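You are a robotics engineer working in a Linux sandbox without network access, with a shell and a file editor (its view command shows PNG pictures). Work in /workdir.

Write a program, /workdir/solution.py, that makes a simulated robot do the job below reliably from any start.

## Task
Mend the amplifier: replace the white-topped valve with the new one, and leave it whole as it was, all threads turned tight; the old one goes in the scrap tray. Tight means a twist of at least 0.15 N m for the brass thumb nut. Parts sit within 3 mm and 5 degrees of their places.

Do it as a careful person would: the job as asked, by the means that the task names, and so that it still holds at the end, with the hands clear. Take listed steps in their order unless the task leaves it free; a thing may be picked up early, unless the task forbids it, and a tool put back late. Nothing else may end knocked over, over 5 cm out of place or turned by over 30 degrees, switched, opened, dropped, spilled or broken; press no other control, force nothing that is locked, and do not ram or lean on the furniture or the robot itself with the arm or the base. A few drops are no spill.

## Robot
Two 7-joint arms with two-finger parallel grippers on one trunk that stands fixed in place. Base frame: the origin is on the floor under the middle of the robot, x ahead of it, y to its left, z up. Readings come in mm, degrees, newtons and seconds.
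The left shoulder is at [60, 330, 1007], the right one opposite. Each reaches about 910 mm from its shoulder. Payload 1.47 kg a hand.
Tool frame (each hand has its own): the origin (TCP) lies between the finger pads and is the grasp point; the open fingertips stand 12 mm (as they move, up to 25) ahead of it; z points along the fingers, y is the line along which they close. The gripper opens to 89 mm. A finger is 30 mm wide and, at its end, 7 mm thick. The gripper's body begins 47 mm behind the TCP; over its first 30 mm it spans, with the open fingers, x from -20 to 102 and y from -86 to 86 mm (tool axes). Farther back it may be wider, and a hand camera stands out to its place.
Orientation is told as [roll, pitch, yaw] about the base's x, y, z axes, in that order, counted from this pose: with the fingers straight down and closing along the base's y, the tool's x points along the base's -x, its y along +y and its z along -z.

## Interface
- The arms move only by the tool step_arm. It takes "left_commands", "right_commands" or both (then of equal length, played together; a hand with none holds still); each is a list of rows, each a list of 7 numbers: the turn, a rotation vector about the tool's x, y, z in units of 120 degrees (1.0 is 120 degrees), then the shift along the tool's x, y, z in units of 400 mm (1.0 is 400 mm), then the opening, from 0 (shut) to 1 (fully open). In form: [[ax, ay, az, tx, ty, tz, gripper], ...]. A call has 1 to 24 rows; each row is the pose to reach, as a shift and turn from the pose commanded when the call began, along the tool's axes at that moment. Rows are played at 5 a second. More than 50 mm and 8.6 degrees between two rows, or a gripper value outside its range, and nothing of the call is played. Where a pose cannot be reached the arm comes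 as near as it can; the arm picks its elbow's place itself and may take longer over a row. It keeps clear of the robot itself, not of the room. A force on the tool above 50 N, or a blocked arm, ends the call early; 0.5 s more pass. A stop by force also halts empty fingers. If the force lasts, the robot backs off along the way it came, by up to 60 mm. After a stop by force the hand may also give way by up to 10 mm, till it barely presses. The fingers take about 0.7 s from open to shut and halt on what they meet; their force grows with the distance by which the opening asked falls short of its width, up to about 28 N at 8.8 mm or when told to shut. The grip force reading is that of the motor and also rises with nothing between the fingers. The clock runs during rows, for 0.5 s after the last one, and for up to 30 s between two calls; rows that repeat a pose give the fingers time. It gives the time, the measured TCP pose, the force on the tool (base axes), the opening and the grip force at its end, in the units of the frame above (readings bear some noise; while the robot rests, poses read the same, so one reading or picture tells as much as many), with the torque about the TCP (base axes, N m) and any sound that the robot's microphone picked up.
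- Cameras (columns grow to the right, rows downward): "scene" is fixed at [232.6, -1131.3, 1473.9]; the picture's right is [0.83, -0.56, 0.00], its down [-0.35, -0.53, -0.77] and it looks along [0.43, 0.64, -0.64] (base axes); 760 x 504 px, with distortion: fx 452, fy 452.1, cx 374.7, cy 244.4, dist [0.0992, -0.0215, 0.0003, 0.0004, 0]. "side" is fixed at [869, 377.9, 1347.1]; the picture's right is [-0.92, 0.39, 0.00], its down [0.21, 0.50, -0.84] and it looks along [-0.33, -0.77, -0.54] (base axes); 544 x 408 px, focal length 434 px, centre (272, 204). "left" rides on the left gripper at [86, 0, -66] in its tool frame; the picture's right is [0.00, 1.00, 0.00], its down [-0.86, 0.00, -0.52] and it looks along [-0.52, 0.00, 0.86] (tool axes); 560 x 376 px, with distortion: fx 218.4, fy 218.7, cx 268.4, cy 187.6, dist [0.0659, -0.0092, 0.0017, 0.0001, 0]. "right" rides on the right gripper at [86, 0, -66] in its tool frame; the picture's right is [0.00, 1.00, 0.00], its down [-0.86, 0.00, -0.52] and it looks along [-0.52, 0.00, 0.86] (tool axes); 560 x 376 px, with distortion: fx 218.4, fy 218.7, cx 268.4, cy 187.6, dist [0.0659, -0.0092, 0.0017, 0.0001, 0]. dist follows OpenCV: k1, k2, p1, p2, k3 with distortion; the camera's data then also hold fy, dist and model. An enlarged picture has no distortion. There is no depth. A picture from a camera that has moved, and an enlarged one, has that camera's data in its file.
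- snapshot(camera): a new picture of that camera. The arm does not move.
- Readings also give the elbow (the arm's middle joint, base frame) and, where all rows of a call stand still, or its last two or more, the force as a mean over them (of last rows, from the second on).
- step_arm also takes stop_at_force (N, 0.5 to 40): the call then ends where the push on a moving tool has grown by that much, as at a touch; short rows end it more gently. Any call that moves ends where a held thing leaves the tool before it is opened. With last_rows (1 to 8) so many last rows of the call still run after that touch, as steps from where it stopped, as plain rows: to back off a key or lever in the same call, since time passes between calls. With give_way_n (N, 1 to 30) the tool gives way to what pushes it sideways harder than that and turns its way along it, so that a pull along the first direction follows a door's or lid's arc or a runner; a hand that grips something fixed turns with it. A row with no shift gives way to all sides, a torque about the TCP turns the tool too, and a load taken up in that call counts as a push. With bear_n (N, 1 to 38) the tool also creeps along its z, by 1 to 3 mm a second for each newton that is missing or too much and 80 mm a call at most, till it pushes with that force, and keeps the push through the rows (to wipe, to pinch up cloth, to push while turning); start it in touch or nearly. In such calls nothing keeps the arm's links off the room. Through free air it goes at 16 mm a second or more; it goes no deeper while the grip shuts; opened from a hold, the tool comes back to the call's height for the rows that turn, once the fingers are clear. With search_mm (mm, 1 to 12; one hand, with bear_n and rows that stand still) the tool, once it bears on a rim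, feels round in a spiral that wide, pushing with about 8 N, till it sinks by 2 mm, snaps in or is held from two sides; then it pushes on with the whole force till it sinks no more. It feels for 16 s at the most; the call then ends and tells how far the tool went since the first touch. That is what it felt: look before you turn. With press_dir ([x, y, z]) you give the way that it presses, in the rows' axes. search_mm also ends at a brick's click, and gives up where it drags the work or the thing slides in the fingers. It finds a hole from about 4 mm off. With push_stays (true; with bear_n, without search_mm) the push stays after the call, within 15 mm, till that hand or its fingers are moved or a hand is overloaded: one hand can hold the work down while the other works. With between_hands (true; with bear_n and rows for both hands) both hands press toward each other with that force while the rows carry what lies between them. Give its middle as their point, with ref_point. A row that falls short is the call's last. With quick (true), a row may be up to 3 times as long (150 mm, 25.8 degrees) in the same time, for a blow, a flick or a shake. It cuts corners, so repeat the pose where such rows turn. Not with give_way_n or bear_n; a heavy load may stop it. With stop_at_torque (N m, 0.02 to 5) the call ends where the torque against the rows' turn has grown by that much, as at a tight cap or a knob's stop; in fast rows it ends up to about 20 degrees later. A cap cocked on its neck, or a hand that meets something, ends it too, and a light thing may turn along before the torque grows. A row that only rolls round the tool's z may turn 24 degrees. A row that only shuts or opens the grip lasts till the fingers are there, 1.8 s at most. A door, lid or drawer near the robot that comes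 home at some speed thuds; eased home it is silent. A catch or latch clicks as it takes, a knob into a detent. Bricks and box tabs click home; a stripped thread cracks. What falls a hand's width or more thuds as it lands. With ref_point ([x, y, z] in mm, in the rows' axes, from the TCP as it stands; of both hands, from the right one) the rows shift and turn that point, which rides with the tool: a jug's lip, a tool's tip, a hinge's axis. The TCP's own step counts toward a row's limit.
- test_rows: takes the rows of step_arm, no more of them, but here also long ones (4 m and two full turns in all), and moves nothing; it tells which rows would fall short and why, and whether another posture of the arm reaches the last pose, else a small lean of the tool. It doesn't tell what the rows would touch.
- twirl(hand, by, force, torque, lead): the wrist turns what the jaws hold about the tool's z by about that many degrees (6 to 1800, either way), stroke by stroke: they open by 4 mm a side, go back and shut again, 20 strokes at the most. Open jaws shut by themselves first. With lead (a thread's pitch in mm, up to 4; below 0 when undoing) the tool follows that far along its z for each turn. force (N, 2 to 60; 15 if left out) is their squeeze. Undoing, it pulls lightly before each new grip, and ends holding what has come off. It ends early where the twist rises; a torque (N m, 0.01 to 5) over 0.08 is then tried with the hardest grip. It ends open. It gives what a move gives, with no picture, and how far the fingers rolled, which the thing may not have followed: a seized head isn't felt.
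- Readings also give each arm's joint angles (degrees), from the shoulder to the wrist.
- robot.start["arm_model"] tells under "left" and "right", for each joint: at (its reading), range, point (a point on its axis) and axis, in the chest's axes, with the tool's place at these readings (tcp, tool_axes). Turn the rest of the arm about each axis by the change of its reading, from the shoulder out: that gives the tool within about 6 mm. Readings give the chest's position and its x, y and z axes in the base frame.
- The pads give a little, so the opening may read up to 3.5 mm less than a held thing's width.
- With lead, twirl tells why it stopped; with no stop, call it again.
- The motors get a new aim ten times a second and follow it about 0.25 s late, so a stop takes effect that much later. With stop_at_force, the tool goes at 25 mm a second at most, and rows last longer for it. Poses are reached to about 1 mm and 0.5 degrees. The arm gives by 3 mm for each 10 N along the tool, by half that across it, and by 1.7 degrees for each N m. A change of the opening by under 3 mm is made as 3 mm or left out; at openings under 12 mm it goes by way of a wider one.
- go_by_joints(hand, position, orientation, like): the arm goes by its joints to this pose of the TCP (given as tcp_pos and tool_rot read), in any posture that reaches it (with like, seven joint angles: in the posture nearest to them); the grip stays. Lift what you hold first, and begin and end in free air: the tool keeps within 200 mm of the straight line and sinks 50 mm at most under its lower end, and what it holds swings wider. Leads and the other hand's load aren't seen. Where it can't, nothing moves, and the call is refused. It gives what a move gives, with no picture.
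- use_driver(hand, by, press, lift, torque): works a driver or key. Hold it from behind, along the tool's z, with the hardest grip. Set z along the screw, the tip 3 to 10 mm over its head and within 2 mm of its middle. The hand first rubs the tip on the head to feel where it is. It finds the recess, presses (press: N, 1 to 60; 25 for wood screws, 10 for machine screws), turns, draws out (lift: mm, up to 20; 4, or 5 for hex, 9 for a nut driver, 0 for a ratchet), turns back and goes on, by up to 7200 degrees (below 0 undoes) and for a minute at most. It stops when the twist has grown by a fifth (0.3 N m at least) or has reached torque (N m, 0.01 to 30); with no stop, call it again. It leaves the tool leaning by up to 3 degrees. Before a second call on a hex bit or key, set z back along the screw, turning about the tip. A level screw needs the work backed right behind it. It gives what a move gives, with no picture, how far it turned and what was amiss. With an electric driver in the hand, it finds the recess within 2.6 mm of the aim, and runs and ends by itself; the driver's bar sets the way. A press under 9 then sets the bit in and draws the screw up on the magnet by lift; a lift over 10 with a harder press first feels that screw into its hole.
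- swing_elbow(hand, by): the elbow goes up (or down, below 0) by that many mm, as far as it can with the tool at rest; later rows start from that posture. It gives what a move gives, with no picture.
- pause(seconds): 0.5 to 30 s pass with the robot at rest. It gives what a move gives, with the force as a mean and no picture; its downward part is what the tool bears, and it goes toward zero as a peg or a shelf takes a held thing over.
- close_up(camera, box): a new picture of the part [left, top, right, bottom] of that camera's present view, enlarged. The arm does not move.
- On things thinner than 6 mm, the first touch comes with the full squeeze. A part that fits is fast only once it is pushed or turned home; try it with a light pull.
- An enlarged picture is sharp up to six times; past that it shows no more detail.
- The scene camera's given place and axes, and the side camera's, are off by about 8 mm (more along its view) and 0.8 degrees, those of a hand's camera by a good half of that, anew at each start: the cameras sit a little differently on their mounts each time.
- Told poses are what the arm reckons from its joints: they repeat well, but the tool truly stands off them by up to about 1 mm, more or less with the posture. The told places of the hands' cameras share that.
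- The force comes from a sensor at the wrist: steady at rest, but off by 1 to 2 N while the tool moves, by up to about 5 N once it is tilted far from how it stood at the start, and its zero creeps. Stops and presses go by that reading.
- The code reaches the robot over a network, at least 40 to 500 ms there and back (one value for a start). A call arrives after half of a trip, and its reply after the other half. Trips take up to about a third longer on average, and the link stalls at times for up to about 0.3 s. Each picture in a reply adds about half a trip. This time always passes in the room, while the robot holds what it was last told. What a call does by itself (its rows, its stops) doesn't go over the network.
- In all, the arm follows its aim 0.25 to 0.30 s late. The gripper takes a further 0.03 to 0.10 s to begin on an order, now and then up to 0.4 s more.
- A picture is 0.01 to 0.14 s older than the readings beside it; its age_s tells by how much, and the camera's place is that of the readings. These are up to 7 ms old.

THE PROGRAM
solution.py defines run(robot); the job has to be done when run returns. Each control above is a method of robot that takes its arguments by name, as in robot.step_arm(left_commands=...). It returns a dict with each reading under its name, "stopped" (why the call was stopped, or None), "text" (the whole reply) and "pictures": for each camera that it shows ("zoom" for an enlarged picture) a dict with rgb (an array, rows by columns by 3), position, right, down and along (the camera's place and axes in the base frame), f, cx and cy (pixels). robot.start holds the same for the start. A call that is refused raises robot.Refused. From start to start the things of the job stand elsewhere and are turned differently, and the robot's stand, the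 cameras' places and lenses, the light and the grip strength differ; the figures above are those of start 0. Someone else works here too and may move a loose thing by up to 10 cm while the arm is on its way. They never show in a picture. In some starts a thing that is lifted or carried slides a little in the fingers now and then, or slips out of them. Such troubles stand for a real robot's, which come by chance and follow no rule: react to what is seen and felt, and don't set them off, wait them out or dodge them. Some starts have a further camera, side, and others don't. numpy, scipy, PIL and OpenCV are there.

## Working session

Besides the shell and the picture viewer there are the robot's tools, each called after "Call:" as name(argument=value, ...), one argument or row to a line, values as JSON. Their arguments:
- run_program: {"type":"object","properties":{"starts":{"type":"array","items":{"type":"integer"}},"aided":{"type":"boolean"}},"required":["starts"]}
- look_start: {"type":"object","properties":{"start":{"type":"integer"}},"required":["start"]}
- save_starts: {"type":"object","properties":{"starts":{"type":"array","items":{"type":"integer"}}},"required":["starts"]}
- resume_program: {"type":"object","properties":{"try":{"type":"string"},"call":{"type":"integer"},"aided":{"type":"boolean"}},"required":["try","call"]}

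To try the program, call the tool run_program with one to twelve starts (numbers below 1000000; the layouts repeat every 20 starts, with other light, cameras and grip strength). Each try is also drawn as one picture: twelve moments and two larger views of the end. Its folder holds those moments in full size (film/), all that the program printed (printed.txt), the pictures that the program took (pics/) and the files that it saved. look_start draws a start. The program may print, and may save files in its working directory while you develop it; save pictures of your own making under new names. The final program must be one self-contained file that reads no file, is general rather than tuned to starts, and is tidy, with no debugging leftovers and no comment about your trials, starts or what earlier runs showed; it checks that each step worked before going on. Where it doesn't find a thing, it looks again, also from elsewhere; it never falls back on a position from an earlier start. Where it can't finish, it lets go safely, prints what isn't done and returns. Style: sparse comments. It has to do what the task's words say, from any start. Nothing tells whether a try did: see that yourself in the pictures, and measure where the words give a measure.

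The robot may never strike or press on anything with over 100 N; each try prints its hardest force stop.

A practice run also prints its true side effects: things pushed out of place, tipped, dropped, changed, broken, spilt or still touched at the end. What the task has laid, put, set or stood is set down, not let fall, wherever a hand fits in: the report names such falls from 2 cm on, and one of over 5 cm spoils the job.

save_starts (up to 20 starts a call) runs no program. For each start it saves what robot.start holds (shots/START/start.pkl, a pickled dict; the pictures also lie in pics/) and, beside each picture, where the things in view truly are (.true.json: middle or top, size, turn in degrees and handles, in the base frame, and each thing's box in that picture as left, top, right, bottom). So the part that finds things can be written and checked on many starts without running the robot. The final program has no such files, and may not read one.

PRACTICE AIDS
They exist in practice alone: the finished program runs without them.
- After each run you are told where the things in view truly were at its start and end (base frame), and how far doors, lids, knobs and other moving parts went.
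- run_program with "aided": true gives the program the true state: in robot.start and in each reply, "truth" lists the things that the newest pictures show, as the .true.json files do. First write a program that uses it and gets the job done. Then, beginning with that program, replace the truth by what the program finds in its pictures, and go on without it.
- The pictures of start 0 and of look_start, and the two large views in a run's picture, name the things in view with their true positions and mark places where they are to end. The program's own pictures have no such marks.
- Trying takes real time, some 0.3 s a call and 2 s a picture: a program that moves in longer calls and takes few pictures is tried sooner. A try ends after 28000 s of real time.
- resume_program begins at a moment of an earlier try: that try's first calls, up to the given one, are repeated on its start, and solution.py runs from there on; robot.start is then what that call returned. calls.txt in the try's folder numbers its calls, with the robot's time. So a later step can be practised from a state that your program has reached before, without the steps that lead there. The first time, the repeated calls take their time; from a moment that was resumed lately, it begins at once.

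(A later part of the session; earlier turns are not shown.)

```bash
cd /workdir; cat src/40_things.py src/50_hand.py
```

```text
# ---------------------------------------------------------------- the things
# Patches are (kind, places, weight, slack), placed from a thing's middle and from the bench.

def grip(lean, height, depth, roll=0):
    """A tool pose that closes across a thing's z axis at a height, the tips reaching depth past that place."""
    return up(height) @ about(Y, -np.asarray(lean)) @ about(Z, np.add(roll, 180)) @ DOWN @ up(np.add(depth, -24.6))


class Thing:
    """Its pose is kept relative to a parent: another thing, a hand, or None for the room."""
    resting = np.eye(4)
    least_support, viewing = .6, 170
    IN_HAND = np.eye(4)[None]

    def __init__(self, name):
        self.name, self.parent, self.offset, self.sure = name, None, None, False

    @property
    def pose(self):
        return self.offset if self.parent is None else self.parent.pose @ self.offset

    def put(self, pose, parent=None):
        self.parent, self.offset = parent, pose if parent is None else inv(parent.pose) @ pose

    def mount(self, parent, home):
        self.parent, self.offset, self.home, self.sure = parent, home, home.copy(), True

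    def box(self, x, y, half_x, half_y, radius, top):
        x, y, top = apply(self.pose, [[x, y, top]])[0]
        return x, y, yaw_of(self.pose), half_x, half_y, radius, top

    def prisms(self):
        return [(x, y, 0, 0, 0, r, z + r) for x, y, z, r in placed(self.pose, self.balls)]

    def extent(self, margin):
        points = apply(self.pose, self.outline(500 * Z)[:, :3])
        return (points[:, None] + ring(margin, 0, circle(45))).reshape(-1, 3)

    def spread(self, reach):
        return reach, reach, 0, 0, 0, min(reach, 12)

    def fit(self, view, reach):
        return locate(view, self.outline, self.pose, self.spread(reach))

    def fit_held(self, view, spread):
        """Its place in the fingers, sought along the tool's axes."""
        def outline(eye):
            rows = self.outline(apply(inv(self.offset), [eye])[0])
            return np.c_[apply(self.offset, rows[:, :3]), rows[:, 3:6] @ self.offset[:3, :3].T, rows[:, 6]]

        T, support = locate(view.through_load(), outline, view.tool, spread)
        return inv(view.tool) @ T @ self.offset, support

    def shuns(self, other):
        """Whether it cannot lie where the other stands."""
        return not (isinstance(self, Holder) or isinstance(other, Holder)) or isinstance(other, (Amplifier, Tray))

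    def guesses(self, spot):
        return [spot @ self.resting]

    def layings(self, spots, costs):
        """Poses in which it is let go to rest on these spots, and their costs."""
        return spots @ self.resting, costs

    def settled(self, laying):
        return laying


class Amplifier(Thing):
    """Its x points to the front panel, its y along the row of valves."""
    turns = circle(4)
    least_support = .42
    patches = [("brass", lattice([40], [-82, 82], [160]), 1.5, 8),
               ("blue", lattice([-50], [-18, 24], [82]), 1, 8),
               ("dark", lattice([40], [-60, -36, -12, 12], [145]), .5, 0),
               ("dark", lattice([-48], [-115, -80, 80, 110], [95]), .7, 0),
               ("red", lattice([85], [-120, -60, 0, 50], [30]), .7, 5),
               ("red", lattice([-48, 40], [-110, 0, 110], [30]), -.5, 0),
               ("wood", lattice([-48, 40], [-110, 0, 110], [30]), -1, 0)]

    def outline(self, eye):
        return np.vstack([arc(-49.8, y, 102.4, 12.2, 1) for y in (-18, 24)]
                         + [arc(40, y, 96.5, r, light) for y in (-127.8, 127.8) for r, light in ((4.55, -1), (10.2, 1))]
                         + [frame(-70.45, -28.5, -133.9, -50.3, 115.1, 0, 14), frame(-65.1, -28.4, 60.1, 131.7, 105.5, 0, 14)])

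    def spread(self, reach):
        return reach, reach, 0, 0, 0, reach / 2

    def fit(self, view, reach):
        """One picture tells less than the four that placed it, so only a clear move counts."""
        pose, support = super().fit(view, reach)
        return self.pose if gap(pose, self.pose) < 3 and swing(pose, self.pose) < 1.5 else pose, support

    def prisms(self):
        return [self.box(*box) for box in (
            (0, 0, 86, 151, 0, 53), (95, 88, 10, 34, 0, 43), (-49, -95, 38, 44, 0, 118), (-45, 94, 33, 38, 0, 112),
            (-50, 3, 0, 21, 15, 105), (40, -128, 0, 0, 11, 98), (40, 128, 0, 0, 11, 98),
            (40, -82, 0, 0, 5.5, 161), (40, 82, 0, 0, 5.5, 161))]


class Socket(Thing):
    """Its origin is the middle of the valve that it takes."""
    least_support = .4

    def outline(self, eye):
        return np.vstack([rim(eye, -36, 17, 0, 1), arc(0, 0, -36, 4.45, -1, np.arange(45, 320, 20))]
                         + [arc(*ring(8.73, -36, angle), 1.28, -1, circle(60)) for angle in circle(45) + 22.5])

    def spread(self, reach):
        return 4, 4, 0, 0, 0, 0

    def prisms(self):
        return [self.box(0, 0, 0, 0, 17, -36)]


class Leaflet(Thing):
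    turns = circle(4)
    patches = [("paper", np.vstack([lattice([90 - .7 * z], ys, [z]) for z in (10, 120, 250)]), weight, slack)
               for ys, weight, slack in (([-200, -100, 0, 100, 200], 1, 5), ([-235, 235], -.7, 0))]
    patches += [("paper", lattice([120], [-180, -90, 0, 90, 180], [0]), -.5, 0)]

    def prisms(self):
        return [self.box(-5 - .35 * z, 0, 105 - .35 * z, 220, 15, z + 45) for z in range(0, 265, 45)]


class Tray(Thing):
    turns, viewing, least_support = np.arange(0, 180, 6.), 220, .5
    patches = [("red", lattice([-45, 0, 45], [-58, -20, 20, 58], [20]), 1, 0),
               ("red", lattice([-68, 68], [-50, 0, 50], [20]), -.3, 0),
               ("red", lattice([-35, 35], [-83, 83], [20]), -.2, 0)]

    def outline(self, eye):
        rows = np.vstack([frame(-55, 55, -70, 70, 30, 0, 8), frame(-52, 52, -67, 67, 30, 0, 8)])
        return rows[(abs(rows[:, 0]) < 45) | (abs(rows[:, 1]) < 60)]

    def prisms(self):
        return ([self.box(x, 0, 0, 68, 3, 31) for x in (-53.5, 53.5)]
                + [self.box(0, y, 53, 0, 3, 31) for y in (-68.5, 68.5)] + [self.box(0, 0, 55, 70, 0, 4)])

    def beds(self):
        """Where a valve can lie in it, and what each place costs."""
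        x, y, yaw = grid([-14, 0, 14], [-8, 0, 8], circle(15))
        beds = flat(x, y, 4, yaw)
        slack = ([36, 51] - abs(apply(beds, [[-35, 0, 0], [35, 0, 0]])[..., :2])).min((1, 2))
        return beds[slack > 7], 6 * np.exp(-slack[slack > 7] / 8)


class Holder(Thing):
    turns = np.arange(0, 90, 10.)
    patches = [("wood", np.vstack([ring(25, 12, circle(90)), ring(38, 12, circle(90) + 45)]), 1, 0),
               ("wood", ring(62, 12, circle(30)), -1.5, 0),
               ("bench", ring(62, 12, circle(30)), .5, 0)]

    def outline(self, eye):
        return np.vstack([arc(0, 0, 24, 11.4, -1), arc(0, 0, 24, 24.07), frame(-35, 35, -35, 35, 7.4)])

    def prisms(self):
        return [self.box(0, 0, 35, 35, 0, 8), self.box(0, 0, 0, 0, 24.5, 24)]


class Nut(Thing):
    """Its origin is the middle of its underside."""
    width, gape = 23.4, 34
    least_support, viewing, height = .6, 150, 0
    turns, headings = np.zeros(1), circle(45)
    balls = np.array([[0, 0, 6.5, 12.5]])
    patches = [("bench", ring(5, 9, circle(90)), -1, 0),
               ("brass", ring(6, 11, circle(90)), .6, 0),
               ("bench", ring(30, 6, circle(45)), 1, 0)]

    def outline(self, eye):
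        return np.vstack([arc(0, 0, 13, 3.3, -1), rim(eye, 13, 11.5), rim(eye, 13, 11.5, 180), rim(eye, 3.4, 11.5)])

    def spread(self, reach):
        return reach, reach, 0, 0, 0, 0

    def prisms(self):
        return [self.box(0, 0, 0, 0, 12, 13)]

    def places(self):
        return self.pose @ about(Z, circle(15))

    def grips(self):
        lean = np.array([0, 4, 8, 12, 20.])
        a = np.radians(lean)
        return grip(lean, 8, (6.1 - 15 * np.sin(a)) / np.cos(a)), lean / 4


class Bar(Thing):
    """Its origin is the middle of its top, its y runs along it."""
    width, gape = 39, 58
    resting, viewing = up(12), 190
    turns, headings = np.arange(0, 180, 5.), circle(15)
    balls = np.array([[x, y, -6, 11] for x in (-11, 11) for y in np.linspace(-89, 89, 9)])
    patches = [("bench", lattice([-11, 11], [-88, -60, -12, 12, 60, 88], [12]), -1, 0),
               ("dark", lattice([-11, 11], [-88, -60, -12, 12, 60, 88], [12]), .5, 0),
               ("bench", np.vstack([lattice([-38, 38], [-70, 0, 70], [6]), lattice([0], [-115, 115], [6])]), 1, 0)]

    def outline(self, eye):
        return np.vstack([frame(-19.5, 19.5, -98, 98, 0)] + [arc(0, y, 0, 9) for y in (-36, 36)]
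                         + [arc(0, y, 0, 3.5, 0, circle(30)) for y in (-82, 82)])

    def prisms(self):
        return [self.box(0, 0, 19.5, 98, 0, 0)]

    def places(self):
        return self.pose[None]

    def grips(self):
        spin, lean, roll = grid([90, -90], [0, 10, 20], [0, 180])
        return about(Z, spin) @ grip(lean, 0, 10.5 - .22 * lean, roll), lean / 4


class Valve(Thing):
    """Its z runs from the pins to the dome; once it is keyed, its x points through the red stripe."""
    width, gape = 29.5, 43
    keyed = propped = False
    resting = up(15.3) @ about(Y, 91.3)
    turns, headings = circle(15), circle(30)
    balls = np.array([[0, 0, z, r] for z, r in ((-39, 11), (-26, 18), (-8, 15), (6, 15), (20, 15), (34.6, 15))])
    patches = [("bench", lattice([-26, -13, 0, 13, 26, 39], [-6, 6], [16]), -1, 0),
               ("dark", lattice([-26, 39], [-6, 6], [16]), 1, 3),
               ("red", lattice([-26], [-6, 6], [20]), .4, 0),
               ("bench", np.vstack([lattice([-30, 0, 30], [-38, 38], [16]), lattice([-70, 70], [0], [16])]), 1, 0)]

    @property
    def upright(self):
        return slant(self.pose) < 45

    def outline(self, eye):
        rows = np.vstack([flanks(eye, 15.95, -35, -16, 0, 1.5), flanks(eye, 14.46, -12, 33, 0, 3),
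                          rim(eye, -35.75, 15.95), rim(eye, -15.8, 15.95)])
        rows = rows[~hidden(rows[:, :3], eye, self.balls[2:] - [0, 0, 0, .8])]
        return np.vstack([rows, rim(eye, 24.3, 14.46), dome(eye, 34.6, 14.5)])

    def spread(self, reach):
        if self.upright:
            return reach, reach, 0, 1, 1, 0
        return 5 * self.propped, reach, reach, 1.5 * reach, 4 * self.propped, 0

    def places(self):
        return self.pose @ about(Z, circle(15) if self.upright and not self.keyed else [0])

    def grips(self):
        if self.keyed:
            spin, lean = grid(circle(6), [0, 8, 16, 24, 32, 42])
            return about(Z, spin) @ grip(lean, 24, 16 - lean / 6), lean / 6 + (abs(spin) > 56)
        if self.upright:
            lean, roll = grid([0, 10, 20, 30, -10, -20, -30], [0])
            return grip(lean, 24, 16 - abs(lean) / 6, roll), abs(lean) / 15
        lean, height, roll = grid([35, 45, 55, 65, 78, 90, 110, 130], [-27, 4, 16, 26], [0, 180])
        a = np.radians(lean)
        return grip(lean, height, (12 - 15 * abs(np.cos(a))) / np.sin(a), roll), abs(height - 4) / 20 + 20 / lean

    def guesses(self, spot):
        return spot @ about(Z, [0, 180]) @ self.resting

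    def layings(self, spots, costs):
        tilts = np.array([91.3, 78, 70, 62])
        poses = spots[:, None] @ shift([-35.75, 0, 0]) @ about(Y, tilts) @ shift([-15.95, 0, 35.75])
        return poses.reshape(-1, 4, 4), np.add.outer(costs, (91.3 - tilts) / 12).ravel()

    def settled(self, laying):
        return laying @ shift([15.95, 0, -35.75]) @ about(Y, -slant(laying)) @ shift([35.75, 0, 0]) @ self.resting

    def stripe(self, view):
        """The angle from its x at which the red stripe shows, or None."""
        angles = azimuth(apply(inv(self.pose), [pos(view.pose)])[0]) + np.arange(-76, 76, .5)
        points = apply(self.pose, ring(15.95, np.arange(-32, -18.)[:, None], angles))
        rgb = np.log(sample(view.smooth(1), view.pixels(points)) + 8)
        red = np.median((rgb[..., 0] - rgb[..., 1]) * view.through_load().sees(points), 0)
        band = np.flatnonzero(red > (red.max() + np.median(red)) / 2)
        if red.max() - np.median(red) > .4 and 20 < len(band) <= np.ptp(band) + 1 < 46 and 0 < band[0] < len(red) - 46:
            return wrap(angles[band].mean())
        return None

# ---------------------------------------------------------------- moving a hand

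HOVER = 45


class Hand:
    def __init__(self, robot, name, obstacles):
        self.robot, self.name, self.obstacles = robot, name, obstacles
        self.chain = Chain(robot.start["arm_model"][name], np.array(robot.start["chest position"]))
        self.camera, self.calibrated, self.offsets = CAMERA, False, []
        self.held = None
        self.read(robot.start)
        self.aim, self.jaws = self.pose, JAWS

    @property
    def load(self):
        return placed(self.held.offset, self.held.balls) if self.held else NOTHING

    def read(self, reply):
        def reading(key):
            return np.array(reply[f"{self.name}_{key}"], float)

        self.pose = shift(reading("tcp_pos"))
        self.pose[:3, :3] = Rotation.from_euler("xyz", reading("tool_rot"), degrees=True).as_matrix() @ DOWN[:3, :3]
        self.force, self.torque = reading("contact_force"), reading("wrist_torque")
        self.opening, self.joints = float(reading("opening")), reading("joint angles")
        self.stopped, self.text = reply.get("stopped") or "", reply.get("text") or ""

    def play(self, poses, jaws=None, **options):
        """Runs through absolute poses; tells whether the rows ran to their end."""
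        jaws = np.broadcast_to(self.jaws if jaws is None else jaws, len(poses))
        for first in range(0, len(poses), 24):
            rows, last = [], np.zeros(3)
            for T, width in zip(poses[first:first + 24], jaws[first:]):
                step = inv(self.aim) @ T
                v = rotvec(step)
                last = min(v, v - 360 * unit(v), key=lambda w: np.linalg.norm(w - last))
                rows.append([float(x) for x in (*last / 120, *pos(step) / 400, width / JAWS)])
            self.read(self.robot.step_arm(**{f"{self.name}_commands": rows}, **options))
            self.jaws = width
            self.aim = self.pose if self.stopped or "bear_n" in options else T
            if self.stopped:
                return False
        return True

    def line(self, goal, step=45, jaws=None, **options):
        count = int(max(gap(self.aim, goal) / step, swing(self.aim, goal) / 8)) + 1
        return self.play(between(self.aim, goal, np.minimum(np.arange(1, count + 2) / count, 1)), jaws, **options)

    def glide(self, goal, step=45, **options):
        """A straight move that begins in free air, and so can make up for a drifted aim."""
        self.true_aim()
        return self.line(goal, step, **options)

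    def true_aim(self):
        drift = inv(self.aim) @ self.pose
        move, spin = pos(drift), rotvec(drift)
        self.aim = self.aim @ shift(move * (abs(move) > .7)) @ turn(spin * (abs(spin) > .35))

    def set_jaws(self, width):
        self.play([self.aim] * 2, width)

    def rest(self):
        self.play([self.aim] * 2)

    def snapshot(self):
        reply = self.robot.snapshot(camera=self.name)
        return View(reply["pictures"][self.name], self)

    def lens(self):
        """What the camera would take in from here."""
        lens = View(self.robot.start["pictures"][self.name])
        lens.told, lens.blockers = self.pose @ self.camera, placed(self.pose, self.load)
        lens.hide_fingers(self.pose, self.opening)
        return lens

    def close_up(self, points):
        """An enlarged picture of these points."""
        lens = self.lens()
        uv = np.clip(lens.pixels(points), 0, lens.size)
        half = max(np.ptp(uv[:, 0]) / 2, np.ptp(uv[:, 1]) * .75, 47) * np.array([1, 2 / 3])
        half = np.minimum(half, lens.size / 2)
        middle = np.clip((uv.min(0) + uv.max(0)) / 2, half, lens.size - half)
        reply = self.robot.close_up(camera=self.name, box=[int(round(x)) for x in (*middle - half, *middle + half)])
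        return View(reply["pictures"]["zoom"], self)

    def room(self, T, q, opening, prisms, load=NOTHING):
        """Clearance of hand, arm and load from things, and from the bench."""
        balls = np.concatenate([placed(T, np.vstack([hand_balls(opening), load])), self.chain.place(q)[1]], -2)
        return clearance(balls, prisms), headroom(balls)

    def rate(self, T, opening, prisms, margin=.5, load=NOTHING):
        """What stacked poses cost; infinite where they are out of reach or come too near to something."""
        q, cost = self.chain.solve(T)
        fine = np.isfinite(cost)
        if fine.any():
            room, height = self.room(T[fine], q[fine], opening, prisms, load)
            cost[fine] += np.where(np.minimum(room, height) > margin, 4 * np.exp(-room / 8), np.inf)
        return cost

    def access(self, T, opening, prisms):
        """The same for poses that must also be reached from behind and from above."""
        cost = self.rate(T, opening, prisms)
        for hover in (back(T, HOVER), up(HOVER) @ T):
            fine = np.isfinite(cost)
            if fine.any():
                cost[fine] += self.rate(hover[fine], opening, prisms, 4) / 4
        return cost

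    def vantages(self, point, distance, tilt, bearing, prisms):
        """Poses that show a point from about this tilt and bearing, the best first."""
        bearings, tilts, rolls = grid(bearing + circle(20), np.arange(0, 71, 10), circle(20))
        eyes = shift(point) @ about(Z, bearings) @ about(Y, tilts) @ about(Z, rolls) @ up(distance)
        T = eyes @ DOWN @ inv(CAMERA)
        cost = (self.rate(T, self.opening, prisms, 26, self.load) + slant(T @ DOWN) / 30
                + slant(inv(about(Z, bearing) @ about(Y, tilt)) @ eyes) / 12)
        return T[np.argsort(cost)[:min(np.isfinite(cost).sum(), 8)]]

    def face(self, point, distance, tilt=0, bearing=0):
        for T in self.vantages(point, distance, tilt, bearing, self.obstacles(self)):
            if self.travel(T, insist=False):
                return True
        return False

    def overlook(self, hover, points):
        """Goes to a pose beside the hover from which neither fingers nor load hide the points."""
        offsets = lattice([-70, -35, 0, 35, 70], [-70, -35, 0, 35, 70], [0, 15, 45])
        T = shift(offsets) @ hover
        seen = self.lens().sees(apply(self.pose @ inv(T), points)).mean(-1)
        cost = self.rate(T, self.opening, self.obstacles(self), 12, self.load) / 4 - 8 * np.minimum(seen, .85)
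        cost += np.linalg.norm(offsets, axis=1) / 50
        self.travel(T[cost.argmin()] if cost.min() < np.inf else hover)

    def park(self):
        self.travel(shift(self.chain.shoulder + [290, 0, 140]) @ about(Z, 180) @ DOWN)

    def line_is_free(self, A, B, prisms, margin):
        T = between(A, B, np.linspace(0, 1, 9))
        q, cost = self.chain.solve(T)
        if not np.isfinite(cost[1:]).all() or abs(np.diff(q[1:], axis=0)).max() > 25:
            return False
        room = np.minimum(*self.room(T, q, self.opening, prisms, self.load))
        return room[1:].min() >= min(margin, room[0] - .5, room[-1] - .5)

    def stages(self, T, prisms):
        """Poses in free air that a straight move joins to T, with their joint angles and costs."""
        found = []
        for height in (0, 35, 70, 110, 160, 220):
            offsets = np.vstack([[0, 0, height], ring(70, height, np.arange(0, 360, 45)),
                                 unit((self.chain.shoulder - pos(T)) * [1, 1, 0]) * 150 + height * Z])
            S = shift(offsets) @ T
            q, cost = self.chain.solve(S)
            room = np.minimum(*self.room(S, q, self.opening, prisms, self.load))
            cost = np.where(room > 28, cost * 5 + np.hypot(*offsets[:, :2].T) + height, np.inf)
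            free = (i for i in np.argsort(cost) if cost[i] < np.inf and self.line_is_free(T, S[i], prisms, 6))
            found += [(S[i], q[i], cost[i]) for i in itertools.islice(free, 3)]
        return found

    def travel(self, goal, insist=True):
        """Goes to a pose in free air, clear of all that is known; tells whether there was a way."""
        if gap(self.pose, goal) < 1.5 and swing(self.pose, goal) < 1:
            return True
        prisms = self.obstacles(self)
        near = gap(self.pose, goal) < 260 and swing(self.pose, goal) < 60 and abs(self.joints[2]) < 20
        if not (near and self.line_is_free(self.pose, goal, prisms, 12) or self.detour(goal, prisms)):
            if insist:
                raise Setback(f"there is no free way for the {self.name} hand")
            return False
        if not self.stopped and (gap(self.pose, goal) > 1.5 or swing(self.pose, goal) > 1):
            self.glide(goal)
        if self.stopped or gap(self.pose, goal) > 4:
            raise Setback(f"the {self.name} hand did not get where it was sent")
        return True

    def detour(self, goal, prisms):
        """Goes by the joints from a free pose near here to one near the goal, checked from the true posture."""
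        ends = self.stages(goal, prisms)
        for _ in range(4):
            q, cost = self.chain.solve(self.pose[None])
            drift = self.joints - q[0] if cost[0] < np.inf else 0
            starts = self.stages(self.pose, prisms) or [(self.pose, self.joints, 0)]
            for (A, qa, _), (B, qb, _) in sorted(itertools.product(starts, ends), key=lambda p: p[0][2] + p[1][2]):
                path = np.linspace(self.joints if gap(A, self.pose) < 1 else qa + drift, qb, 25)
                if np.min(self.room(self.chain.place(path)[0], path, self.opening, prisms, self.load)) > 25:
                    break
            else:
                return False
            if gap(A, self.pose) < 1:
                self.by_joints(B, qb)
                return True
            if not self.glide(A):
                return True
        return False

    def by_joints(self, goal, q, splits=2):
        angles = Rotation.from_matrix((goal @ DOWN)[:3, :3]).as_euler("xyz", degrees=True)
        try:
            self.read(self.robot.go_by_joints(hand=self.name, position=pos(goal).tolist(),
                                              orientation=angles.tolist(), like=q.tolist()))
        except self.robot.Refused:
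            if not splits:
                raise
            halfway = (self.joints + q) / 2
            self.by_joints(self.chain.place(halfway)[0], halfway, splits - 1)
            if not self.stopped:
                self.by_joints(goal, q, splits - 1)
        self.aim = self.pose if self.stopped else goal
```

```bash
cd /workdir; cat src/60_workshop.py src/70_repair.py src/90_main.py
```

```text
# ---------------------------------------------------------------- finding, taking and setting down

Route = collections.namedtuple("Route", "cost hand place grip goal")
AWKWARD = 14
SEARCHES = (300, 0, 0, 220), (330, 25, 180, 280), (400, 25, 90, 400), (400, 25, -90, 900)


class Workshop:
    def __init__(self, robot):
        self.robot, self.working = robot, None
        self.hands = [Hand(robot, name, self.obstacles) for name in ("left", "right")]
        self.amp, self.leaflet = Amplifier("amplifier"), Leaflet("leaflet")
        self.tray, self.holder, self.bar = Tray("scrap tray"), Holder("valve holder"), Bar("bar")
        self.nuts = [Nut("first nut"), Nut("second nut")]
        self.old, self.kept, self.new = Valve("old valve"), Valve("sound valve"), Valve("new valve")
        self.socket = Socket("socket")
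        self.things = [self.amp, self.leaflet, self.tray, self.holder, self.socket, self.bar, *self.nuts,
                       self.old, self.kept, self.new]
        owners = {hand.name: hand for hand in self.hands}
        self.views = [View(picture, owners.get(camera)) for camera, picture in robot.start["pictures"].items()]
        self.fixed = [camera for camera in robot.start["pictures"] if camera not in owners]

    def obstacles(self, hand=None, but=None):
        prisms = [prism for thing in self.things if thing is not but and thing.offset is not None
                  and thing.parent not in self.hands for prism in thing.prisms()]
        return prisms + [(*pos(other.pose)[:2], 0, 0, 0, 115, 2000) for other in self.hands if hand not in (None, other)]

    def use(self, hand):
        if hand is not self.working:
            self.hands[hand is self.hands[0]].park()
            self.working = hand
        if not hand.calibrated:
            self.calibrate(hand)

    def hand_for(self, point):
        free = [hand for hand in self.hands if not hand.held] or self.hands
        return min(free, key=lambda h: np.linalg.norm(point - h.chain.shoulder) - 130 * h.calibrated)

    def calibrate(self, hand, reach=50):
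        """Finds how the hand's camera sits, and the amplifier with it, from four sides."""
        amp, views, traces, known = self.amp, [], [], hand.camera
        hand.set_jaws(JAWS)
        point = apply(amp.pose, [[0, 0, 110]])[0]
        for side in (-120, -40, 40, 120):
            if hand.face(point, 230, 25, azimuth(point - hand.chain.shoulder) + side):
                views.append(hand.snapshot())
        if len(views) < 3:
            raise Setback(f"the {hand.name} hand gets no view of the amplifier")
        shifts, turns = lattice(span(reach, 5), span(reach, 5), [0]), about(Z, span(18, 2))
        rough = best(scan(views, amp.outline, amp.pose, shifts, turns, 6), amp.pose)[0]
        for view in views:
            T = best(locate(view, amp.outline, up(z) @ rough, (12, 12, 0, 0, 0, 4)) for z in (-6, 0, 6))[0]
            T = refine(view, amp.outline, T, (5, 5, 8, 0, 0, 2), (3, 2, 1.2))[0]
            traces.append(Trace(view, amp.outline, T))
            traces[-1].match(T, 1)

        def place(p):
            hand.camera = CAMERA @ shift(p[:3]) @ turn(p[3:6])
            return rough @ flat(p[6], p[7], 0, p[8])

        p, spread = np.zeros(9), np.array([3, 3, 6, .4, .4, .4, 20, 20, 5])
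        for noise in (8, 4, 2, 1, .4):
            p = solve_pose(traces, place, p, spread, noise)
        for reach in (1.5, 1):
            traces = [Trace(view, amp.outline, place(p)) for view in views]
            for trace in traces:
                trace.match(place(p), reach)
            p = solve_pose(traces, place, p, spread, .4)
        T = place(p)
        if sorted(trace.support(T) for trace in traces)[-3] < amp.least_support:
            hand.camera, amp.sure = known, False
            raise Setback("the amplifier was not recognised")
        if not amp.sure or gap(T, amp.pose) > 3:
            amp.put(T)
        hand.calibrated = amp.sure = True
        self.views += views

    def confirm(self, thing, view, reach=7):
        pose, support = thing.fit(view, reach)
        thing.sure = support > thing.least_support
        if thing.sure:
            thing.put(pose, thing.parent)
        return thing.sure

    def inspect(self, hand, thing, reach=7):
        return self.confirm(thing, hand.close_up(thing.extent(reach + 8)), reach)

    def find(self, thing):
        """Looks for a thing round its last place, then from other sides and farther off."""
        last = pos(thing.pose) * [1, 1, 0] + BENCH * Z
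        for distance, tilt, bearing, radius in SEARCHES:
            hand = self.hand_for(last)
            self.use(hand)
            if not hand.face(last, distance, tilt, bearing + azimuth(last - hand.chain.shoulder)):
                continue
            views = [hand.snapshot()]
            self.views += views
            if radius > 500:
                views += [View(self.robot.snapshot(camera=camera)["pictures"][camera]) for camera in self.fixed]
            avoid = [prism for other in self.things if other is not thing and other.offset is not None
                     and other.parent not in self.hands and thing.shuns(other) for prism in other.prisms()]
            for _ in range(2):
                spot, score = seek(views, thing.patches, thing.turns, around(last, radius), 3 if radius < 300 else 5, avoid)
                if score < .3:
                    break
                if self.identify(thing, spot):
                    return
                avoid.append((*pos(spot)[:2], 0, 0, 0, 40, BENCH))
        thing.put(shift(last) @ thing.resting)
        raise Setback(f"the {thing.name} was not found")

    def identify(self, thing, spot):
        thing.put(spot @ thing.resting)
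        thing.propped = gap(spot, self.holder.pose) < 95
        hand = self.hand_for(pos(spot))
        self.use(hand)
        if not hand.face(pos(thing.pose), thing.viewing, 0):
            return False
        view = hand.close_up(thing.extent(30))
        fits = []
        for guess in thing.guesses(spot):
            thing.put(guess)
            fits.append(thing.fit(view, 14))
        thing.put(best(fits)[0])
        return self.confirm(thing, view, 3)

    def spots(self, thing, count=30):
        """Free places on the bench, well in from its edge, and what each costs."""
        xs, ys = np.arange(-200, 1200, 10.), np.arange(-1200, 1200, 10.)
        x, y = np.meshgrid(xs, ys, indexing="ij")
        bare = (overhead(self.views, "bench", x, y, BENCH) > .45).astype(np.uint8)
        _, labels, stats, _ = cv2.connectedComponentsWithStats(cv2.morphologyEx(bare, cv2.MORPH_OPEN, np.ones((4, 4))))
        top = np.zeros_like(bare)
        cv2.fillConvexPoly(top, cv2.convexHull(cv2.findNonZero(np.uint8(labels == stats[1:, 4].argmax() + 1))), 1)
        inland, empty = (10 * cv2.distanceTransform(mask, cv2.DIST_L2, 5) for mask in (top, bare))
        near = (empty > 25) & (np.min([np.hypot(x - h.chain.shoulder[0], y - h.chain.shoulder[1]) for h in self.hands], 0) < 740)
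        near[::2], near[:, ::2] = False, False
        T = flat(x[near][:, None], y[near][:, None], BENCH, thing.headings)
        balls = placed(T @ thing.resting, thing.balls * [1, 1, 0, 1])
        cells = (balls[..., 1::-1] - [ys[0], xs[0]]) / 10
        edge, blank = ((sample(distances, cells) - balls[..., 3]).min(-1) for distances in (inland, empty))
        room, berth = (clearance(balls * [1, 1, 0, 1], prisms) for prisms in (self.obstacles(but=thing), self.holder.prisms()))
        cost = gap(T, thing.pose) / 100 + np.where((edge > 25) & (blank > 12) & (room > 22), 0, np.inf)
        for distance, wanted in ((edge, 120), (room, 70), (berth, 90)):
            cost += 9 * (1 - np.minimum(distance / wanted, 1)) ** 2
        chosen = []
        for i in np.argsort(cost.min(1)):
            if len(chosen) < count and cost[i].min() < np.inf and all(gap(T[i, 0], T[j, 0]) > 35 for j in chosen):
                chosen.append(i)
        fine = np.isfinite(cost[chosen])
        if not fine.any():
            raise Setback(f"there is no room on the bench for the {thing.name}")
        return T[chosen][fine], cost[chosen][fine]

    def routes(self, thing, places, goals, costs, grips=None, hands=None):
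        """For each of the places, the cheapest way to take a thing there and bring it to one of the goals."""
        prisms, best = self.obstacles(but=thing), [Route(np.inf, *[None] * 4)] * len(places)
        held = thing.parent in self.hands and places is thing.IN_HAND
        poses, extra = (inv(thing.offset)[None], np.zeros(1)) if held else grips or thing.grips()
        for hand in hands or self.hands:
            if held and hand is not thing.parent:
                continue
            take = np.zeros((1, 1)) if held else hand.access(places[:, None] @ poses, thing.gape, prisms)
            usable = np.flatnonzero(np.isfinite(take).any(0))
            if len(usable):
                give = hand.access(goals[:, None] @ poses[usable], thing.gape, prisms) + np.reshape(costs, (-1, 1))
                total = take[:, usable] + give.min(0) + extra[usable] + (hand is not self.working) + 2 * (not hand.calibrated)
                for i, k in enumerate(total.argmin(1)):
                    if total[i, k] < best[i].cost:
                        best[i] = Route(total[i, k], hand, places[i], poses[usable[k]], goals[give[:, k].argmin()])
        return best

    def route(self, thing, goals, costs=0, grips=None, hands=None):
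        places = thing.IN_HAND if thing.parent in self.hands else thing.places()
        return min(self.routes(thing, places, goals, costs, grips, hands), key=lambda route: route.cost)

    def take(self, thing, route):
        """Looks from just behind the grip, then takes hold."""
        hand = route.hand
        self.use(hand)
        thing.put(route.place, thing.parent)
        hand.travel(back(thing.pose @ route.grip, HOVER))
        hand.set_jaws(thing.gape)
        if not self.inspect(hand, thing):
            raise Setback(f"the {thing.name} is no longer in its place")
        if thing.parent is self.amp:
            thing.home[:2, 3] = thing.offset[:2, 3]
        T = thing.pose @ route.grip
        if hand.rate(T[None], thing.gape, self.obstacles(but=thing))[0] == np.inf:
            raise Setback(f"the {thing.name} needs another grip")
        if not (hand.glide(back(T, HOVER - 5)) and hand.glide(T, stop_at_force=6)):
            thing.sure = False
            raise Setback(f"the fingers met something beside the {thing.name}")
        hand.set_jaws(0)
        if abs(hand.opening - thing.width) > 3.5:
            thing.sure = False
            hand.set_jaws(thing.gape)
            raise Setback(f"the fingers missed the {thing.name}")

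    def lift(self, hand, thing, height=HOVER):
        thing.put(thing.pose, hand)
        hand.held, thing.offset[1, 3] = thing, 0
        hand.line(up(height) @ hand.aim, step=15)
        self.check_hold(hand)

    def check_hold(self, hand):
        if hand.stopped or abs(hand.opening - hand.held.width) > 5:
            raise Setback(f"the {hand.held.name} was not carried safely")

    def fetch(self, thing, goals, costs=0, grips=None, hands=None):
        """Gets a thing into a grip that suits one of the goals, if need be by way of another place."""
        for _ in range(4):
            if not thing.sure:
                self.find(thing)
            route = self.route(thing, goals, costs, grips, hands)
            if route.cost - np.min(costs) > AWKWARD and self.relay(thing, route, goals, costs, grips, hands):
                continue
            if route.hand is None:
                break
            if not route.hand.held:
                self.take(thing, route)
                self.lift(route.hand, thing)
            return route.hand, route.goal
        raise Setback(f"no hand can bring the {thing.name} where it belongs")

    def relay(self, thing, direct, *task):
        """Sets a thing down where it can be taken better, if there is such a place."""
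        spots, costs = self.spots(thing, 12)
        onward = np.array([route.cost for route in self.routes(thing, spots @ thing.resting, *task)])
        fine = onward < direct.cost - 4
        if not fine.any():
            return False
        route = self.route(thing, *thing.layings(spots[fine], costs[fine] + onward[fine]))
        if route.hand is None:
            return False
        if not route.hand.held:
            self.take(thing, route)
            self.lift(route.hand, thing)
        self.lay(route.hand, route.goal)
        return True

    def carry(self, hand, goal, height=HOVER):
        hand.travel(up(height) @ goal @ inv(hand.held.offset))
        self.check_hold(hand)

    def aim_at(self, hand, target, goal):
        """Carries near a goal, and corrects it by a fresh look at the thing it belongs to and at the load."""
        thing, place = hand.held, inv(target.pose) @ goal
        hand.overlook(up(HOVER) @ goal @ inv(thing.offset), target.extent(0))
        self.check_hold(hand)
        view = hand.close_up(np.vstack([target.extent(12), thing.extent(8)]))
        if not self.confirm(target, view):
            raise Setback(f"the {target.name} is no longer in its place")
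        snug, loose = (thing.fit_held(view, spread) for spread in ((1.5, .5, .7, 0, 1, 0), (10, .5, 10, 0, 12, 0)))
        if loose[1] > max(snug[1] + .1, .6):
            thing.offset, thing.keyed = loose[0], False
        elif snug[1] > .6 and target is self.socket:
            thing.offset = snug[0]
        self.carry(hand, target.pose @ place)
        return target.pose @ place

    def let_go(self, hand, pose, parent=None):
        thing, hand.held = hand.held, None
        thing.put(pose, parent)
        hand.set_jaws(thing.gape)
        hand.glide(back(hand.pose, HOVER), step=15)

    def lay(self, hand, goal, parent=None):
        """Lowers what the hand holds until it touches, and lets go."""
        thing = hand.held
        self.carry(hand, goal)
        T = goal @ inv(thing.offset)
        if hand.glide(up(16) @ T, step=15):
            hand.line(up(-8) @ T, step=4, stop_at_force=3)
        if abs(hand.opening - thing.width) > 5 or gap(hand.pose, T) > 14:
            raise Setback(f"the {thing.name} did not come down on its place")
        self.let_go(hand, thing.settled(goal), parent)
        self.inspect(hand, thing, 20)

    def seat(self, hand, goal, entry, slack, search):
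        """Lowers what the hand holds over the last stretch, feeling round if it lands on a rim."""
        T = goal @ inv(hand.held.offset)
        if hand.glide(up(entry + 10) @ T, step=10) and hand.play([hand.aim]):
            hand.glide(up(-7) @ T, step=4, stop_at_force=4)
        touched = hand.stopped
        if slack < pos(hand.pose)[2] - pos(T)[2] < entry + 5:
            hand.play([hand.aim] * 2, bear_n=6, search_mm=search, press_dir=(-hand.aim[2, :3]).tolist())
        if abs(hand.opening - hand.held.width) > 5 or pos(hand.pose)[2] - pos(T)[2] > slack or not touched:
            raise Setback(f"the {hand.held.name} did not go into its place")

# ---------------------------------------------------------------- the repair

PITCH, THREAD = 1.0, 6.3
TIGHT, FIRM = .22, .28


class Repair(Workshop):
    def survey(self):
        if self.amp.offset is not None:
            self.views = [View(self.robot.snapshot(camera=camera)["pictures"][camera]) for camera in self.fixed]
            self.views += [hand.snapshot() for hand in self.hands]
        avoid = []
        for thing in (self.amp, self.leaflet, self.tray, self.holder):
            thing.put(seek(self.views, thing.patches, thing.turns, avoid=avoid)[0])
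            avoid += thing.prisms()
        self.bar.mount(self.amp, flat(40, 0, 150))
        for nut, y in zip(self.nuts, (82, -82)):
            nut.mount(self.amp, flat(40, y, 150))
        self.use(self.hand_for(pos(self.bar.pose)))
        sockets = sorted((flat(40, y, 100) for y in (-36, 36)), key=self.whiteness)
        for valve, socket in zip((self.kept, self.old), sockets):
            valve.mount(self.amp, socket)
        self.socket.mount(self.amp, sockets[1])

    def gather(self):
        for thing in (self.holder, self.new, self.tray):
            if thing.offset is None:
                thing.put(self.holder.pose @ thing.resting)
            if not thing.sure:
                self.find(thing)

    def whiteness(self, socket):
        top = apply(self.amp.pose @ socket, ring(3, 48, circle(45)))
        return np.mean([np.log(np.median(sample(view.smooth(.8), view.pixels(top))) + 9) for view in self.views[-4:]])

    def strokes(self, nut):
        """The hand, grip and range of turns with which a nut on its stud is best worked."""
        prisms, seat, options = self.obstacles(but=nut), self.amp.pose @ nut.home, []
        spins = np.arange(0, 720, 4.)
        for hand in self.hands:
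            for pose, extra in zip(*nut.grips()):
                cost = hand.access(seat @ about(Z, spins) @ pose, nut.gape, prisms)
                for fine, run in itertools.groupby(range(len(spins)), lambda i: cost[i] < np.inf):
                    run = list(run)[:80]
                    if fine and len(run) > 8:
                        total = 200 / len(run) + extra + np.mean(cost[run]) + 2 * (not hand.calibrated)
                        options.append((total, hand, pose, spins[run[1]], spins[run[-2]]))
        if not options:
            raise Setback(f"no hand can turn the {nut.name}")
        return min(options, key=lambda option: option[0])[1:]

    def twist(self, hand, nut, pose, start, end, rise=0., jaws=None, **options):
        """Turns the hand about the stud, from one angle to another."""
        count = int(abs(end - start) / (23.5 if slant(pose @ DOWN) < .01 else 8)) + 1
        shares = np.linspace(0, 1, count + 1)
        centre = self.amp.pose @ nut.home @ up(nut.height)
        return hand.play(centre @ up(rise * shares) @ about(Z, start + shares * (end - start)) @ pose, jaws, **options)

    def regrip(self, hand, nut, pose, start, end):
        self.twist(hand, nut, pose, start, start, jaws=nut.gape)
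        self.twist(hand, nut, pose, start, end)
        if gap(hand.pose, hand.aim) > 1.5:
            hand.glide(hand.aim)
        hand.set_jaws(0)
        if hand.stopped or abs(hand.opening - nut.width) > 3.5:
            raise Setback(f"the fingers missed the {nut.name}")

    def holds_fast(self, hand, height):
        """Tries with a light pull whether the thing in the fingers is fixed."""
        return not hand.line(up(height) @ hand.aim, step=2, stop_at_force=4)

    def unscrew(self, nut):
        if nut.parent is self.amp:
            hand, pose, low, high = self.strokes(nut)
            self.take(nut, Route(0, hand, self.amp.pose @ nut.home @ up(nut.height) @ about(Z, low), pose, None))
            turned_by = 0
            while True:
                rise = min(PITCH * (high - low) / 360, THREAD - nut.height)
                self.twist(hand, nut, pose, low, high, rise)
                nut.height += rise
                turned_by += high - low
                if nut.height > THREAD - 1 and not self.holds_fast(hand, 8):
                    break
                if turned_by > 3600:
                    raise Setback(f"the {nut.name} does not come off")
                self.regrip(hand, nut, pose, high, low)
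            nut.put(hand.pose @ inv(pose))
            self.lift(hand, nut, HOVER - 15)
        self.store(nut)

    def store(self, thing):
        if thing.parent is not None:
            self.lay(*self.fetch(thing, *thing.layings(*self.spots(thing))))
        if not thing.sure:
            self.find(thing)

    def scrap(self):
        if not self.tray.sure:
            self.find(self.tray)
        beds, costs = self.tray.beds()
        hand, goal = self.fetch(self.old, *self.old.layings(self.tray.pose @ beds, costs))
        self.lay(hand, self.aim_at(hand, self.tray, goal), self.tray)

    def stand(self):
        valve, holder = self.new, self.holder
        if not valve.keyed and valve.parent is not holder:
            for thing in (holder, valve):
                if not thing.sure:
                    self.find(thing)
            self.into_holder(*self.fetch(valve, holder.pose @ flat(0, 0, 59.75, circle(10))))

    def into_holder(self, hand, goal):
        goal = self.aim_at(hand, self.holder, goal)
        self.seat(hand, goal, 13, 4, 4)
        self.let_go(hand, goal, self.holder)

    def read_stripe(self):
        valve = self.new
        hand = self.hand_for(pos(valve.pose))
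        self.use(hand)
        point = apply(valve.pose, [[0, 0, -5]])[0]
        outward = azimuth(point - hand.chain.shoulder)
        for side in (-120, -60, 0, 60, 120, 180):
            if hand.face(point, 165, 40, outward + side):
                view = hand.close_up(valve.extent(12))
                if not self.confirm(valve, view):
                    raise Setback("the new valve does not stand in the holder")
                angle = valve.stripe(view)
                if angle is not None:
                    valve.put(valve.pose @ about(Z, angle), self.holder)
                    valve.keyed = True
                    return
        raise Setback("the stripe on the new valve was not seen")

    def plug_in(self):
        valve = self.new
        self.stand()
        if not valve.keyed:
            self.read_stripe()
        goal = self.socket.pose
        if valve.parent is self.holder:
            turns = self.holder.pose @ flat(0, 0, 59.75, circle(15))
            direct = self.route(valve, goal[None])
            onward = np.array([route.cost for route in self.routes(valve, turns, goal[None], 0)])
            if direct.cost > onward.min() + 2.5:
                self.into_holder(*self.fetch(valve, turns, 3 * onward))
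                self.read_stripe()
        hand, goal = self.fetch(valve, goal[None])
        goal = self.aim_at(hand, self.socket, goal)
        if not valve.keyed:
            raise Setback("the new valve slid in the fingers")
        self.seat(hand, goal, 13, 7, 3)
        hand.line(up(-26) @ hand.aim, step=2, stop_at_force=27)
        if not self.holds_fast(hand, 8):
            raise Setback("the new valve did not snap into its socket")
        self.let_go(hand, goal, self.amp)
        self.inspect(hand, valve)

    def refit_bar(self):
        hand, goal = self.fetch(self.bar, (self.amp.pose @ self.bar.home)[None])
        goal = self.aim_at(hand, self.amp, goal)
        self.seat(hand, goal, 14, 2.5, 4)
        self.let_go(hand, goal, self.amp)

    def screw_on(self, nut):
        hand, pose, low, high = self.strokes(nut)
        start = self.amp.pose @ nut.home @ about(Z, high)
        if nut.parent is not self.amp:
            nut.height = 6
            goal = start @ up(nut.height)
            self.fetch(nut, goal[None], 0, (pose[None], np.zeros(1)), [hand])
            goal = self.aim_at(hand, self.amp, goal)
            self.seat(hand, goal, 5, 2.5, 3)
            hand.held = None
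            nut.put(goal, self.amp)
            nut.height -= 1
        else:
            self.take(nut, Route(0, hand, start @ up(nut.height), pose, None))
        for _ in range(int(3600 / (high - low)) + 1):
            fall = min(PITCH * (high - low) / 360, nut.height)
            ran = self.twist(hand, nut, pose, high, low, -fall, stop_at_torque=.2)
            nut.height -= fall
            angle = low if ran else low + (yaw_of(inv(start) @ hand.pose @ inv(pose)) + high - low + 10) % 360 - 10
            if not ran and self.tighten(hand, nut, pose, angle, low):
                break
            self.regrip(hand, nut, pose, angle, high)
        else:
            raise Setback(f"the {nut.name} does not get tight")
        nut.offset = nut.home
        hand.set_jaws(nut.gape)
        hand.glide(back(hand.pose, HOVER), step=15)

    def tighten(self, hand, nut, pose, angle, low):
        most = 0
        for _ in range(12):
            most = max(most, hand.torque[2])
            if most > FIRM or angle - 3 < low:
                break
            self.twist(hand, nut, pose, angle, angle - 3)
            angle -= 3
        return most > TIGHT

    def recover(self):
        """After a setback: notes what has been lost, and draws the hand back into free air."""
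        hand = self.working
        if hand is None:
            return
        hand.aim = hand.pose
        thing = hand.held
        if thing and abs(hand.opening - thing.width) > 5:
            thing.put(shift(pos(thing.pose) * [1, 1, 0] + BENCH * Z) @ thing.resting)
            hand.held, thing.sure, thing.keyed = None, False, False
        if not hand.held:
            hand.set_jaws(min(max(hand.opening + 12, 34), JAWS))
        goal = up(30) @ hand.pose if hand.held else back(hand.pose, 30)
        if np.isfinite(hand.chain.solve(goal[None])[1][0]):
            hand.glide(goal, step=15)

    def attempt(self, step, tries=5):
        for remaining in reversed(range(tries)):
            try:
                return step()
            except (Setback, self.robot.Refused) as setback:
                print(f"Setback: {setback}")
                self.recover()
                if not remaining:
                    raise Setback(setback) from None

    def steps(self):
        return ([("find the amplifier", self.survey), ("find the new valve, its holder and the tray", self.gather)]
                + [(f"take off the {nut.name}", functools.partial(self.unscrew, nut)) for nut in self.nuts]
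                + [("take off the bar", functools.partial(self.store, self.bar)),
                   ("put the old valve in the scrap tray", self.scrap),
                   ("plug in the new valve", self.plug_in),
                   ("put the bar back", self.refit_bar)]
                + [(f"tighten the {nut.name}", functools.partial(self.screw_on, nut)) for nut in self.nuts[::-1]]
                + [("move the hands clear", lambda: self.working.park())])


def run(robot):
    repair = Repair(robot)
    steps = repair.steps()
    for number, (_, step) in enumerate(steps):
        try:
            repair.attempt(step)
        except Setback:
            print("Not done:", "; ".join(name for name, _ in steps[number:]))
            return
    print("The amplifier is mended.")
```

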